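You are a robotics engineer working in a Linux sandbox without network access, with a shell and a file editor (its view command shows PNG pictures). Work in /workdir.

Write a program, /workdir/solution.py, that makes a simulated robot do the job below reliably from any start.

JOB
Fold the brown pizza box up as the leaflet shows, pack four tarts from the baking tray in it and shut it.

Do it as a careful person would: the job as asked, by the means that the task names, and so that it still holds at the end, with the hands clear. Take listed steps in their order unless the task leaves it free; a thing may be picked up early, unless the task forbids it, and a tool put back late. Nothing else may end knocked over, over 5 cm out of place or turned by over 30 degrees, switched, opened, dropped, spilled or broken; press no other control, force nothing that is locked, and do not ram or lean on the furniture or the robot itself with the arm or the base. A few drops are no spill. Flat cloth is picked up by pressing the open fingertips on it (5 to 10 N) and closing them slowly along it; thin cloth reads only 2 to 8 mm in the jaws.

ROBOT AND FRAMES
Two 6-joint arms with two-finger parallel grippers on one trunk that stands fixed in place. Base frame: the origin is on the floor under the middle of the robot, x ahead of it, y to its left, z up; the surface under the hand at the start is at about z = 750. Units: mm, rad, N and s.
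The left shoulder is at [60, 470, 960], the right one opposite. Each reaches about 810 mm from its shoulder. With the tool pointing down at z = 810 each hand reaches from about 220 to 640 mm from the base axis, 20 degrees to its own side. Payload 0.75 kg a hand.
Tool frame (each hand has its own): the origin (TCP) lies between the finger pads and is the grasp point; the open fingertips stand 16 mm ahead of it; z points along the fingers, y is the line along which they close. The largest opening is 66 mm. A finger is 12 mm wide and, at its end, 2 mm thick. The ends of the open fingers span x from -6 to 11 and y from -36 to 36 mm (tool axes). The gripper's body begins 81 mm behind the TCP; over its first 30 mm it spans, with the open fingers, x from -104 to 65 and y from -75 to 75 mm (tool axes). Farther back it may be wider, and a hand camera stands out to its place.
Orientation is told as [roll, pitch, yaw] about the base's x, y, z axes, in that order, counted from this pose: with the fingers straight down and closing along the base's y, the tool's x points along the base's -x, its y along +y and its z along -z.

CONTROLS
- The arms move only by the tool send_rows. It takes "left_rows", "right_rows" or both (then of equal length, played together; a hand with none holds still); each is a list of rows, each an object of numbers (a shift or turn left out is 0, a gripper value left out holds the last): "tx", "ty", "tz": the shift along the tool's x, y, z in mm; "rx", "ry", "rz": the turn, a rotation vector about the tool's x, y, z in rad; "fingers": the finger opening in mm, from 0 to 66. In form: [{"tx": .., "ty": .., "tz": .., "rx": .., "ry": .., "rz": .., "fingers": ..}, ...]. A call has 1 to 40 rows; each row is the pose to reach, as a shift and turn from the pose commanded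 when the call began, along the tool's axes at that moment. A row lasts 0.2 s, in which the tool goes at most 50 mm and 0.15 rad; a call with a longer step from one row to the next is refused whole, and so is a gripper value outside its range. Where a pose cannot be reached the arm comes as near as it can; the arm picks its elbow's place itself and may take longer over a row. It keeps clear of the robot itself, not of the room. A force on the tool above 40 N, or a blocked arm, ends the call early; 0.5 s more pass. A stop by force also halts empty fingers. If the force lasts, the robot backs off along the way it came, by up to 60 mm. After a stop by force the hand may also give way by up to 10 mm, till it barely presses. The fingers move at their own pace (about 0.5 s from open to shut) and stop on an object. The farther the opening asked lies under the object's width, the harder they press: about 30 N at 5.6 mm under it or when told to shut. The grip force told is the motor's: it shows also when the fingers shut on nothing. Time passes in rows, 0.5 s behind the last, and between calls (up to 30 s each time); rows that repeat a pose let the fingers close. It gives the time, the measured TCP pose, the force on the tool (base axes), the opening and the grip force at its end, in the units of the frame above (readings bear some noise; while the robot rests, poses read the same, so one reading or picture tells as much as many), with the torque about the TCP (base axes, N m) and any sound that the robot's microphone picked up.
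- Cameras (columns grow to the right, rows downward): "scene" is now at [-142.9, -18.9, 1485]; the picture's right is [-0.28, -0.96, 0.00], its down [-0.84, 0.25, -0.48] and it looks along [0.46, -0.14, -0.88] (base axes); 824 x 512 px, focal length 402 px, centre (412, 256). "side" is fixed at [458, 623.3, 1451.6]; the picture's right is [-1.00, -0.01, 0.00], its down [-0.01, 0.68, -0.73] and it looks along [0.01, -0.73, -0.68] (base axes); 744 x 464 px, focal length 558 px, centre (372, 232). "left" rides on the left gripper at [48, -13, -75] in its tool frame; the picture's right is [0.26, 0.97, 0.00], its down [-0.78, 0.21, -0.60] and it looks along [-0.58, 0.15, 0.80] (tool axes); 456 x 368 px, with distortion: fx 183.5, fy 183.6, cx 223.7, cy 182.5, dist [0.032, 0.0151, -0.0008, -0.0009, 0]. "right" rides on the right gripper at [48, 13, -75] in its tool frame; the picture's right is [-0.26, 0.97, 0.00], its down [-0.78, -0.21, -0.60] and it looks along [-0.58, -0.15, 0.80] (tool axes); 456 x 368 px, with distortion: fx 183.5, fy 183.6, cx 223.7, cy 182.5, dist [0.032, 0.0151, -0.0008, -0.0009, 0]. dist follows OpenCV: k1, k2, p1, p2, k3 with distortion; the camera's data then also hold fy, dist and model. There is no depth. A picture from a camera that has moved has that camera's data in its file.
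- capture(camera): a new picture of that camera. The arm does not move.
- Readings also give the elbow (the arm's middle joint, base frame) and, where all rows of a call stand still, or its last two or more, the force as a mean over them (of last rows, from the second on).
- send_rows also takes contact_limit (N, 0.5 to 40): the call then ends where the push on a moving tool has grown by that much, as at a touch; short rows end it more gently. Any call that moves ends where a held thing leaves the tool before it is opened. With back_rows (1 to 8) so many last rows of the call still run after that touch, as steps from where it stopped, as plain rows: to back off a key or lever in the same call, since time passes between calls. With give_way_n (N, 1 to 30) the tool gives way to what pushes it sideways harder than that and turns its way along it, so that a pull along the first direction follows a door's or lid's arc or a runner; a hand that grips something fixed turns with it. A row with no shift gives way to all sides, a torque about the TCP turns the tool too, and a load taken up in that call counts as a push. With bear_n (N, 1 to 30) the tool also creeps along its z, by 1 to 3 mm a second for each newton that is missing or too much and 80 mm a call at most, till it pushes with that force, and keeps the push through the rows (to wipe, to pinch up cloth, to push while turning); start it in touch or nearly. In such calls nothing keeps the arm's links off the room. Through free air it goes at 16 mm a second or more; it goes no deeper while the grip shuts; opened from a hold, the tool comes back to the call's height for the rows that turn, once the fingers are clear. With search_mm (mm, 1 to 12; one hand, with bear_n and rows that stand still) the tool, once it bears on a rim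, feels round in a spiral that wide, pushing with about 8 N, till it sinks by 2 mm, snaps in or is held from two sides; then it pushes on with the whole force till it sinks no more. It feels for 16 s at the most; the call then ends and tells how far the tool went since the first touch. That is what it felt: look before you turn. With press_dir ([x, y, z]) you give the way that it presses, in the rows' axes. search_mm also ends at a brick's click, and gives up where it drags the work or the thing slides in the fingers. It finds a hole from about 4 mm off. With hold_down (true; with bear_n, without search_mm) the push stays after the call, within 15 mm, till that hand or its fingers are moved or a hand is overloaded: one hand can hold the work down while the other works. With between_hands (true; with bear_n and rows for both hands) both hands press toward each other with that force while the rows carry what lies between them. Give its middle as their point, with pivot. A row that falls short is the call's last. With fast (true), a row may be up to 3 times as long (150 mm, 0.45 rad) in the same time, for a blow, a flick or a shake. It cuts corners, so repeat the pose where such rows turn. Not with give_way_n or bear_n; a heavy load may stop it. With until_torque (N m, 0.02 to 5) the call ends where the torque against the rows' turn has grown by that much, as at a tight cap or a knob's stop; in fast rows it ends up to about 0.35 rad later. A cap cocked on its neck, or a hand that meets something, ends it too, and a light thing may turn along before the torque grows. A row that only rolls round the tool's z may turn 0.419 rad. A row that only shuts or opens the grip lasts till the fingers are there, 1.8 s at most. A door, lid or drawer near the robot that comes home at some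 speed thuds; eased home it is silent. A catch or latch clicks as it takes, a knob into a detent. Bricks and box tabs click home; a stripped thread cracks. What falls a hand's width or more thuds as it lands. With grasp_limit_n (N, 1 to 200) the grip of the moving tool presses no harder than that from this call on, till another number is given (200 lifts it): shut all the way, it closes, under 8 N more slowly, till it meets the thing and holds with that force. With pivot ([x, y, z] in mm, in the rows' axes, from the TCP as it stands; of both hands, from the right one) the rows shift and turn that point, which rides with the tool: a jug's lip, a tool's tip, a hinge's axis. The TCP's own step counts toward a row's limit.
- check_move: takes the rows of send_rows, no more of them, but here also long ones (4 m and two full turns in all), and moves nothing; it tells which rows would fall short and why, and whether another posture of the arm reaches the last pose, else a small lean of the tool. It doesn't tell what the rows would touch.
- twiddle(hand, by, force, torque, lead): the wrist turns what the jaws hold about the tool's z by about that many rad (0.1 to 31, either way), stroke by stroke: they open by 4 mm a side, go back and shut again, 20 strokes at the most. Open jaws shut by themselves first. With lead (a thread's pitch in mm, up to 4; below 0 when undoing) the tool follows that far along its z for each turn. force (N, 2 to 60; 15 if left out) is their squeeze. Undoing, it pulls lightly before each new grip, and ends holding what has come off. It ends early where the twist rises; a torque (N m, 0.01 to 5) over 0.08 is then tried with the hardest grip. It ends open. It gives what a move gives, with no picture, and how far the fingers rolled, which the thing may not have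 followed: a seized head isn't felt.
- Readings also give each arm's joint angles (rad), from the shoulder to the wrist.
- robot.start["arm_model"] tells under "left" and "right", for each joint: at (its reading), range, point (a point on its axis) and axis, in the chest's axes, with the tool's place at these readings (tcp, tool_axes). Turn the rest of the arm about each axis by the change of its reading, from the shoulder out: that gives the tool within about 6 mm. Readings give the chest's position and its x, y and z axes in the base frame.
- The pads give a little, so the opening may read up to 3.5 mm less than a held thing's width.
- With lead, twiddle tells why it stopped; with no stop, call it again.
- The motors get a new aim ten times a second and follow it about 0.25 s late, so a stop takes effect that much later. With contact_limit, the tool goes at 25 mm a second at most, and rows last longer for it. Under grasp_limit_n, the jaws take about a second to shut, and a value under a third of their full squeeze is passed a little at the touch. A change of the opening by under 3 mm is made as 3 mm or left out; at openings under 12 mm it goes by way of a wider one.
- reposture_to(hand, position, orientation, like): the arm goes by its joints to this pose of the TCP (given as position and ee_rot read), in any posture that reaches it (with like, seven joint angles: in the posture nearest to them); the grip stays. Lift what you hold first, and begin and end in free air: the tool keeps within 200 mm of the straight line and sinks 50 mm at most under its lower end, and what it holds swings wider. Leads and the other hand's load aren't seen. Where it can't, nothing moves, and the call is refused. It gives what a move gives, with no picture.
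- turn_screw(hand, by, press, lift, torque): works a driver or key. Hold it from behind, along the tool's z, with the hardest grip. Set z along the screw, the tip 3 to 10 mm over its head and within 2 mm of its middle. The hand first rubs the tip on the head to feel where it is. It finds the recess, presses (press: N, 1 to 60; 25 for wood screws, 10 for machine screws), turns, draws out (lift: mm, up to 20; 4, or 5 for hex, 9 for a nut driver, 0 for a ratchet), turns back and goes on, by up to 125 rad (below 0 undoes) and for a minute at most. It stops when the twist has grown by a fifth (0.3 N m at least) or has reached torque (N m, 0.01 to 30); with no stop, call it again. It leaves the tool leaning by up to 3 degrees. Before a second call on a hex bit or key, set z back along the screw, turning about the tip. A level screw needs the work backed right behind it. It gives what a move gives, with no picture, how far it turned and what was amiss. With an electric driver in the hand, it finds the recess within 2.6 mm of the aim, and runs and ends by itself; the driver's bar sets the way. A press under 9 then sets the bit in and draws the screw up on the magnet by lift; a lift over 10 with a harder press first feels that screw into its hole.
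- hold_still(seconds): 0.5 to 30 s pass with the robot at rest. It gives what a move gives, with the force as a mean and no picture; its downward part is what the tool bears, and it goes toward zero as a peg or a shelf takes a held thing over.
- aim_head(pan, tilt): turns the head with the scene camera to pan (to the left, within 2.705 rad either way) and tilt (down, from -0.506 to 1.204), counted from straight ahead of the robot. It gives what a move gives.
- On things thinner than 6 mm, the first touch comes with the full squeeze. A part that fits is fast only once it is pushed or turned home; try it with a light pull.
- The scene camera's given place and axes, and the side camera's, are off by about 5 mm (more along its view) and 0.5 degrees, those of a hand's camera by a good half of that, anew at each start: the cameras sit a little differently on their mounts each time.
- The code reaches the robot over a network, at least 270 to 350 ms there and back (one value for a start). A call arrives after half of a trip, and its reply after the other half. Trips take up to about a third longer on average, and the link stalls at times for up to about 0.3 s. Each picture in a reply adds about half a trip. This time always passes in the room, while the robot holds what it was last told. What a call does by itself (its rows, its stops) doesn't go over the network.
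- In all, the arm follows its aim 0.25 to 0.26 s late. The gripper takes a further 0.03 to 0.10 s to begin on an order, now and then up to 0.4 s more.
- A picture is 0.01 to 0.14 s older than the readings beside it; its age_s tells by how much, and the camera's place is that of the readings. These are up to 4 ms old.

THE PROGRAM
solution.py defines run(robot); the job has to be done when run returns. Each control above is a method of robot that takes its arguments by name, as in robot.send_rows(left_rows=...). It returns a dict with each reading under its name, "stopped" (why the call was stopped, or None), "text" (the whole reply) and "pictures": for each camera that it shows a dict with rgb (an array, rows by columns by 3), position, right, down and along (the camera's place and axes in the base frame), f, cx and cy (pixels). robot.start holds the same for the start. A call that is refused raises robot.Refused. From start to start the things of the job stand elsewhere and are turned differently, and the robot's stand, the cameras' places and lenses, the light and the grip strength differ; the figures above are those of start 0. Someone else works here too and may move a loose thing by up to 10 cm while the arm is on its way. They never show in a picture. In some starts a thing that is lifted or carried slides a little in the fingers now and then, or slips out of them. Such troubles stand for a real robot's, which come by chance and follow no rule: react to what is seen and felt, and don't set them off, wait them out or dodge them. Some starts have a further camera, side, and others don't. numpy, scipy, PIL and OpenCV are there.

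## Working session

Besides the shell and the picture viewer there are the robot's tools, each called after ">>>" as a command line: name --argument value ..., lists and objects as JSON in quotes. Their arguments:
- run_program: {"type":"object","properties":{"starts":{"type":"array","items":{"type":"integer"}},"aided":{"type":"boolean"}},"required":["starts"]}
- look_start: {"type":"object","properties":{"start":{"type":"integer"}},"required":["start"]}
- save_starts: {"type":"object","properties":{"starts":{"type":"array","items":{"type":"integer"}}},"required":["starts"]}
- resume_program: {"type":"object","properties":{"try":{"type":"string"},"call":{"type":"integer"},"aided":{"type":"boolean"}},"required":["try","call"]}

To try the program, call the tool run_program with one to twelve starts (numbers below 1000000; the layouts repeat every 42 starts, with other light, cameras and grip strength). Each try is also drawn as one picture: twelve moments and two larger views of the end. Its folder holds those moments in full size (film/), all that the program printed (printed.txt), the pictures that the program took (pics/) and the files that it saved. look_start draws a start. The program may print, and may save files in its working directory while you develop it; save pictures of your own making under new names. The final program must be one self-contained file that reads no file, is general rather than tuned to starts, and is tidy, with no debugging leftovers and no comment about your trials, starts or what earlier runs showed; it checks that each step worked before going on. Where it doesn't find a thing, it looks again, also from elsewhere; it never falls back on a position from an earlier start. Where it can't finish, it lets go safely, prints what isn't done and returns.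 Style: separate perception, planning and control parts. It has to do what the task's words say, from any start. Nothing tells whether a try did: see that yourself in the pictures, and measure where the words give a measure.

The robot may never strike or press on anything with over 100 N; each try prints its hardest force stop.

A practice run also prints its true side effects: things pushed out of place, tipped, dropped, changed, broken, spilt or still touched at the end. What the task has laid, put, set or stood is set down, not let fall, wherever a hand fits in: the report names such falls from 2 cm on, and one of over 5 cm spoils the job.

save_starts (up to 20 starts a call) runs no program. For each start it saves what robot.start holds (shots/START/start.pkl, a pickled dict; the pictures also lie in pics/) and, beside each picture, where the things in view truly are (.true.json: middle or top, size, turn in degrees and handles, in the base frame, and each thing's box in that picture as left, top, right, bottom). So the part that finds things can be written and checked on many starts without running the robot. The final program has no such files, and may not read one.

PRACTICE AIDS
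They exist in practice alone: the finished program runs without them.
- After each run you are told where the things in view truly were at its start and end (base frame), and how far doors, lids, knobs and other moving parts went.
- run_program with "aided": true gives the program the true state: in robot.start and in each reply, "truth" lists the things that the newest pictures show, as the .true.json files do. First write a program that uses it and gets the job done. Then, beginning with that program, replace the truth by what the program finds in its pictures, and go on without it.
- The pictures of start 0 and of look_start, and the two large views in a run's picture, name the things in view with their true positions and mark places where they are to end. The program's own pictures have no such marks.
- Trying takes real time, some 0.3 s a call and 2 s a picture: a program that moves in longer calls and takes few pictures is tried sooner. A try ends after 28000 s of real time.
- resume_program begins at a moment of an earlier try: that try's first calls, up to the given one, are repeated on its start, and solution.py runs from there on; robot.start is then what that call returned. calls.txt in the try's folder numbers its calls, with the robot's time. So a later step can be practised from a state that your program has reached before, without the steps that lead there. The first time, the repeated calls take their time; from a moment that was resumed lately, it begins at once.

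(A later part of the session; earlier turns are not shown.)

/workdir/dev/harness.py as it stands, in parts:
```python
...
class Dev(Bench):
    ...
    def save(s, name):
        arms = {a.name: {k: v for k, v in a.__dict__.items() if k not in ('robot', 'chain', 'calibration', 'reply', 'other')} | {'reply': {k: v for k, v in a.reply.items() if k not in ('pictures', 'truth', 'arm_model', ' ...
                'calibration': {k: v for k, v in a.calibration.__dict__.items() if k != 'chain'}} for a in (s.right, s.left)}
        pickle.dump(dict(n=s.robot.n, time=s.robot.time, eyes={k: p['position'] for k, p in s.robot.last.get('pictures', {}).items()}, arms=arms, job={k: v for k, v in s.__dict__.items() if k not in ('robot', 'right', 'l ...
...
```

View /tmp/ends.png

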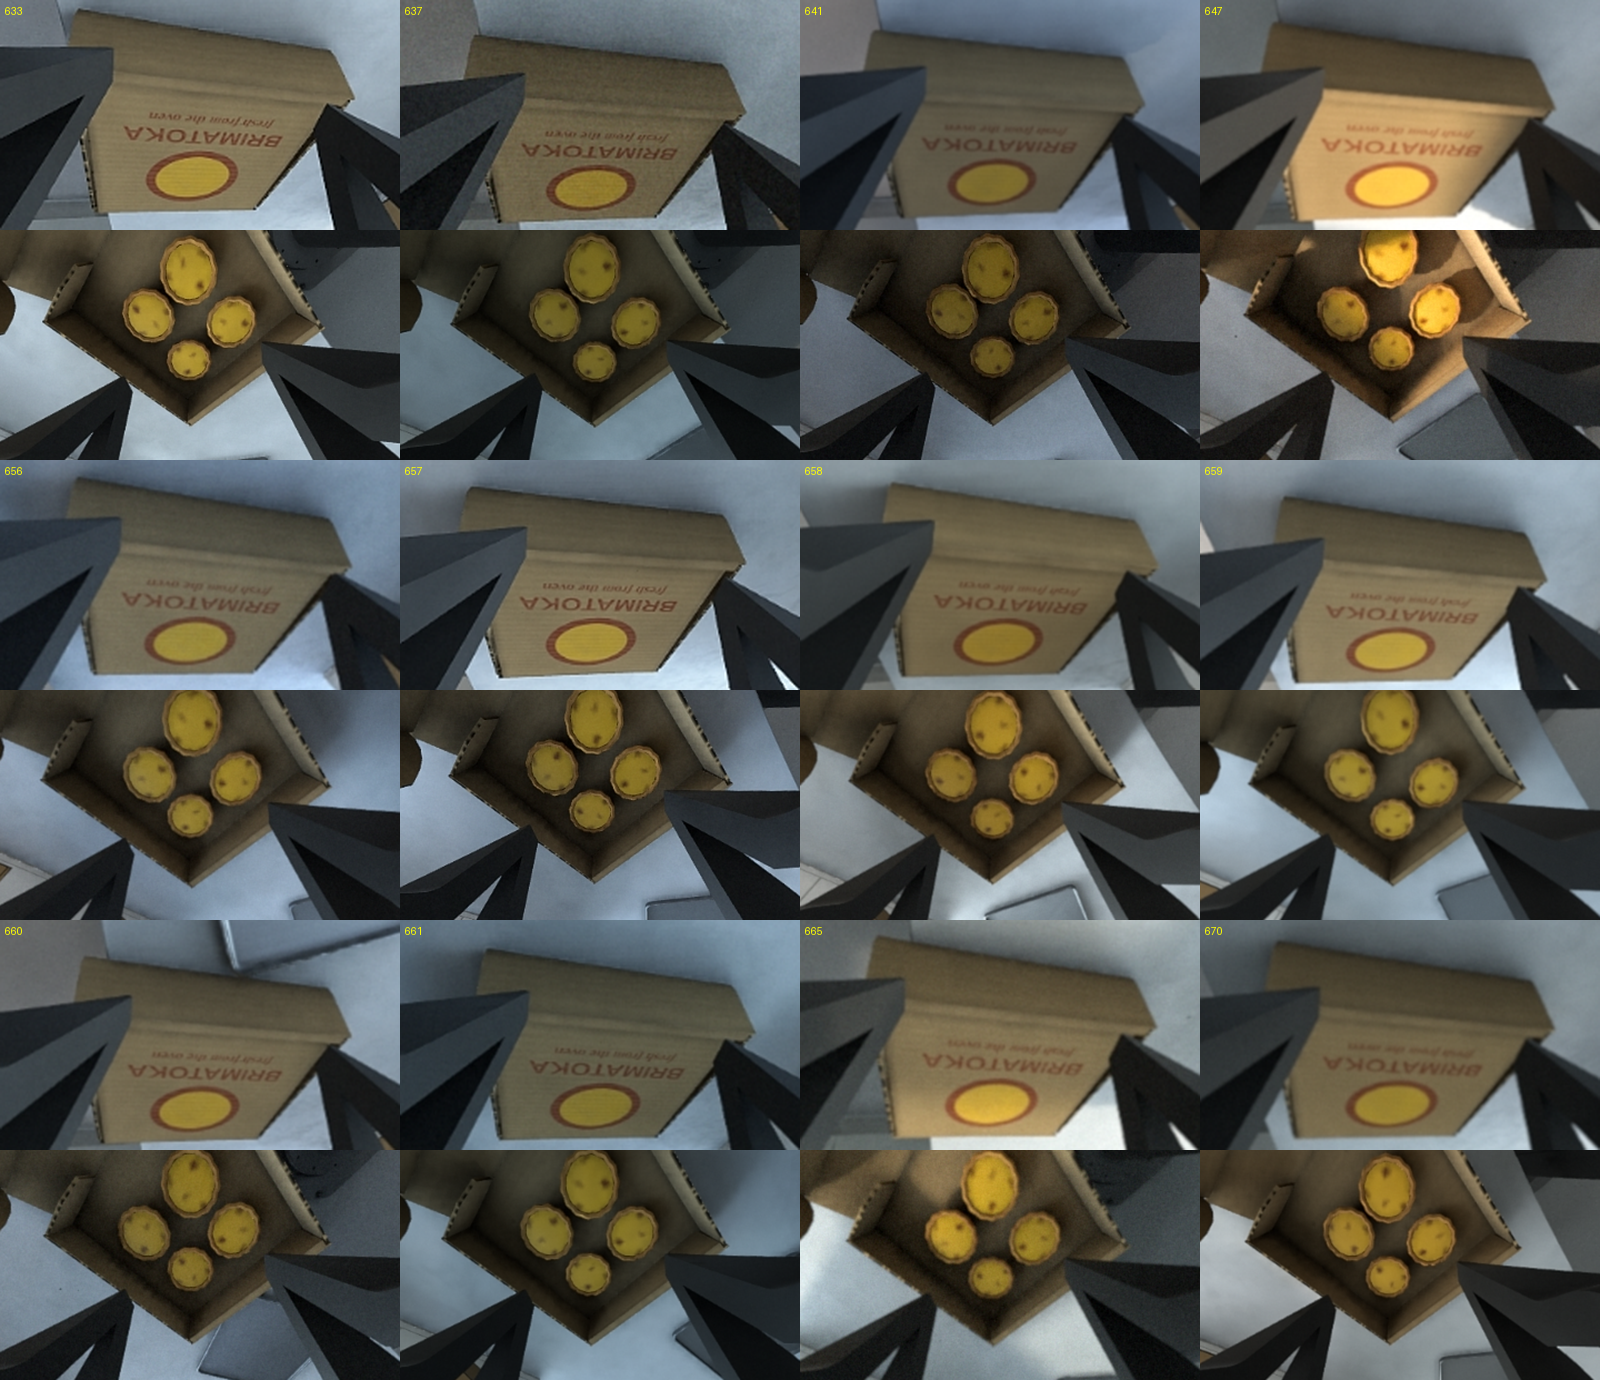

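```bash
cd /workdir; for s in 637 647 660; do echo == $s; ls runs/098_start$s/pics/*.png | xargs -n1 basename | sed 's/.png//; s/_right/R/; s/_left/L/; s/_scene/SCENE/; s/_side/side/' | tr '\n' ' '; echo; done
```

```text
== 637
000L 000R 000SCENE 000side 007SCENE 009R 012R 014R 017R 021R 023R 040R 042R 058R 060R 071R 073R 077R 079R 089R 092R 102R 105R 109R 112R 132R 135R 146R 148R 159R 161R 170R 173R 177R 179R 189R 197R 206R 214R 222R 224R 236R 238R 247R 249R 258R 260R 269R 271R 275R 277R 286R 288R 300R 302R 318R 320R 329R 331R 340R 342SCENE 344R 348R 350L 352L 354L 356L 358R 362L 376R 394L 424R 426R 433R 437R 440R 442L 456L 458L 462R 465R 471R 474R 483R 486R 494R 498R 506R 508R 517R 523R 524R 526SCENE 528L 530L 541R 543R 552R 553R 555SCENE 557L 559L 570R 572R 581R 582R 584SCENE 586L 588L 599R 601R 612SCENE 614R 617R 618R 620SCENE 622R 624R 633R 634R 636SCENE 638L 640L 651R 653R 662R 663R 665L 670R 679L 691L 
== 647
000L 000R 000SCENE 000side 007SCENE 010R 012R 015R 018R 020R 024R 027R 048R 051R 062R 065R 075R 077R 089R 092R 108SCENE 110R 112R 116R 118R 129R 132R 136R 138R 156R 159R 169R 171R 180R 182R 191R 193R 197R 200R 209R 211R 220R 228R 236R 244R 252R 254R 269R 271R 283R 285R 298R 300R 304R 306R 316R 318R 327R 329R 337R 339R 348R 350R 359R 361R 365R 367R 376R 378R 391R 393R 402R 404R 414R 416SCENE 418R 422R 424L 426L 428L 430L 432R 437L 461SCENE 463R 465L 467L 469L 471L 473R 478L 499R 510L 537R 539R 546R 550R 553R 555L 568L 570L 574R 578R 584R 587R 595R 598R 607R 610R 618R 620R 629R 635R 636R 638SCENE 640R 642R 651R 652R 654SCENE 656L 658L 669R 671R 680R 681R 683SCENE 685L 687L 698R 700R 709R 710R 712SCENE 714L 716L 727R 729R 738R 739R 741L 746R 755L 766L 
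== 660
000L 000R 000SCENE 000side 007SCENE 010R 012R 015R 018R 021R 040R 043R 054R 057R 069R 071R 085R 087R 092R 094R 105R 107R 111R 114R 130R 132R 141R 143R 153R 155R 173SCENE 175R 177R 181R 184R 193R 201R 209R 217R 225R 227R 242R 244R 258R 260R 269R 271R 281R 283R 287R 289R 301R 303R 313R 315R 323R 326R 339R 341R 350R 352R 356R 358R 368R 370SCENE 372R 376R 378L 380L 382L 384R 389L 414R 436SCENE 438R 440R 444R 446L 448L 450L 452L 454R 459L 473R 485L 516R 518R 526R 529R 532R 534L 548L 550L 554R 557R 563R 566R 575R 578R 586R 589R 598R 600R 608R 614R 615R 617SCENE 619R 621R 630R 631R 633SCENE 635R 637R 646R 647R 649SCENE 651R 653R 662R 663R 665SCENE 667L 669L 680R 682R 691R 692R 694L 699R 708L 719L 
```

```bash
cd /workdir; P=runs/098_start637/pics; Q=runs/098_start647/pics; R=runs/098_start660/pics; python3 - <<EOF
from PIL import Image, ImageDraw
files=["$P/584_scene.png","$P/599_right.png","$P/601_right.png","$P/612_scene.png","$Q/437_left.png","$Q/461_scene.png","$R/414_right.png","$R/436_scene.png"]
M=Image.new('RGB',(1600,640))
for i,f in enumerate(files):
    im=Image.open(f).convert('RGB')
    if 'scene' in f: im=im.crop((150,40,700,480))
    im=im.resize((400,320),Image.LANCZOS); ImageDraw.Draw(im).text((5,5),f.split('start')[1],fill='yellow'); M.paste(im,(i%4*400,i//4*320))
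M.save('/tmp/m.png')
EOF
```

```text
(no output)
```

View /tmp/m.png

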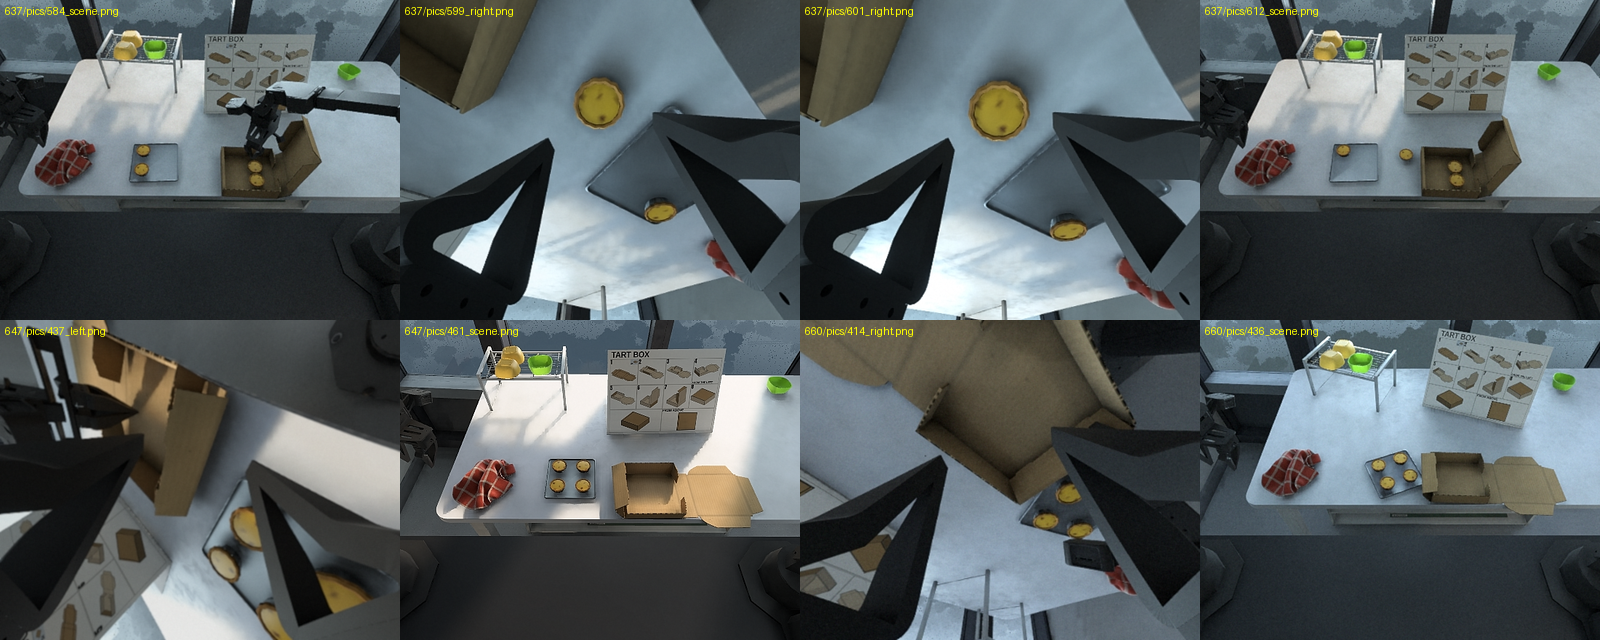

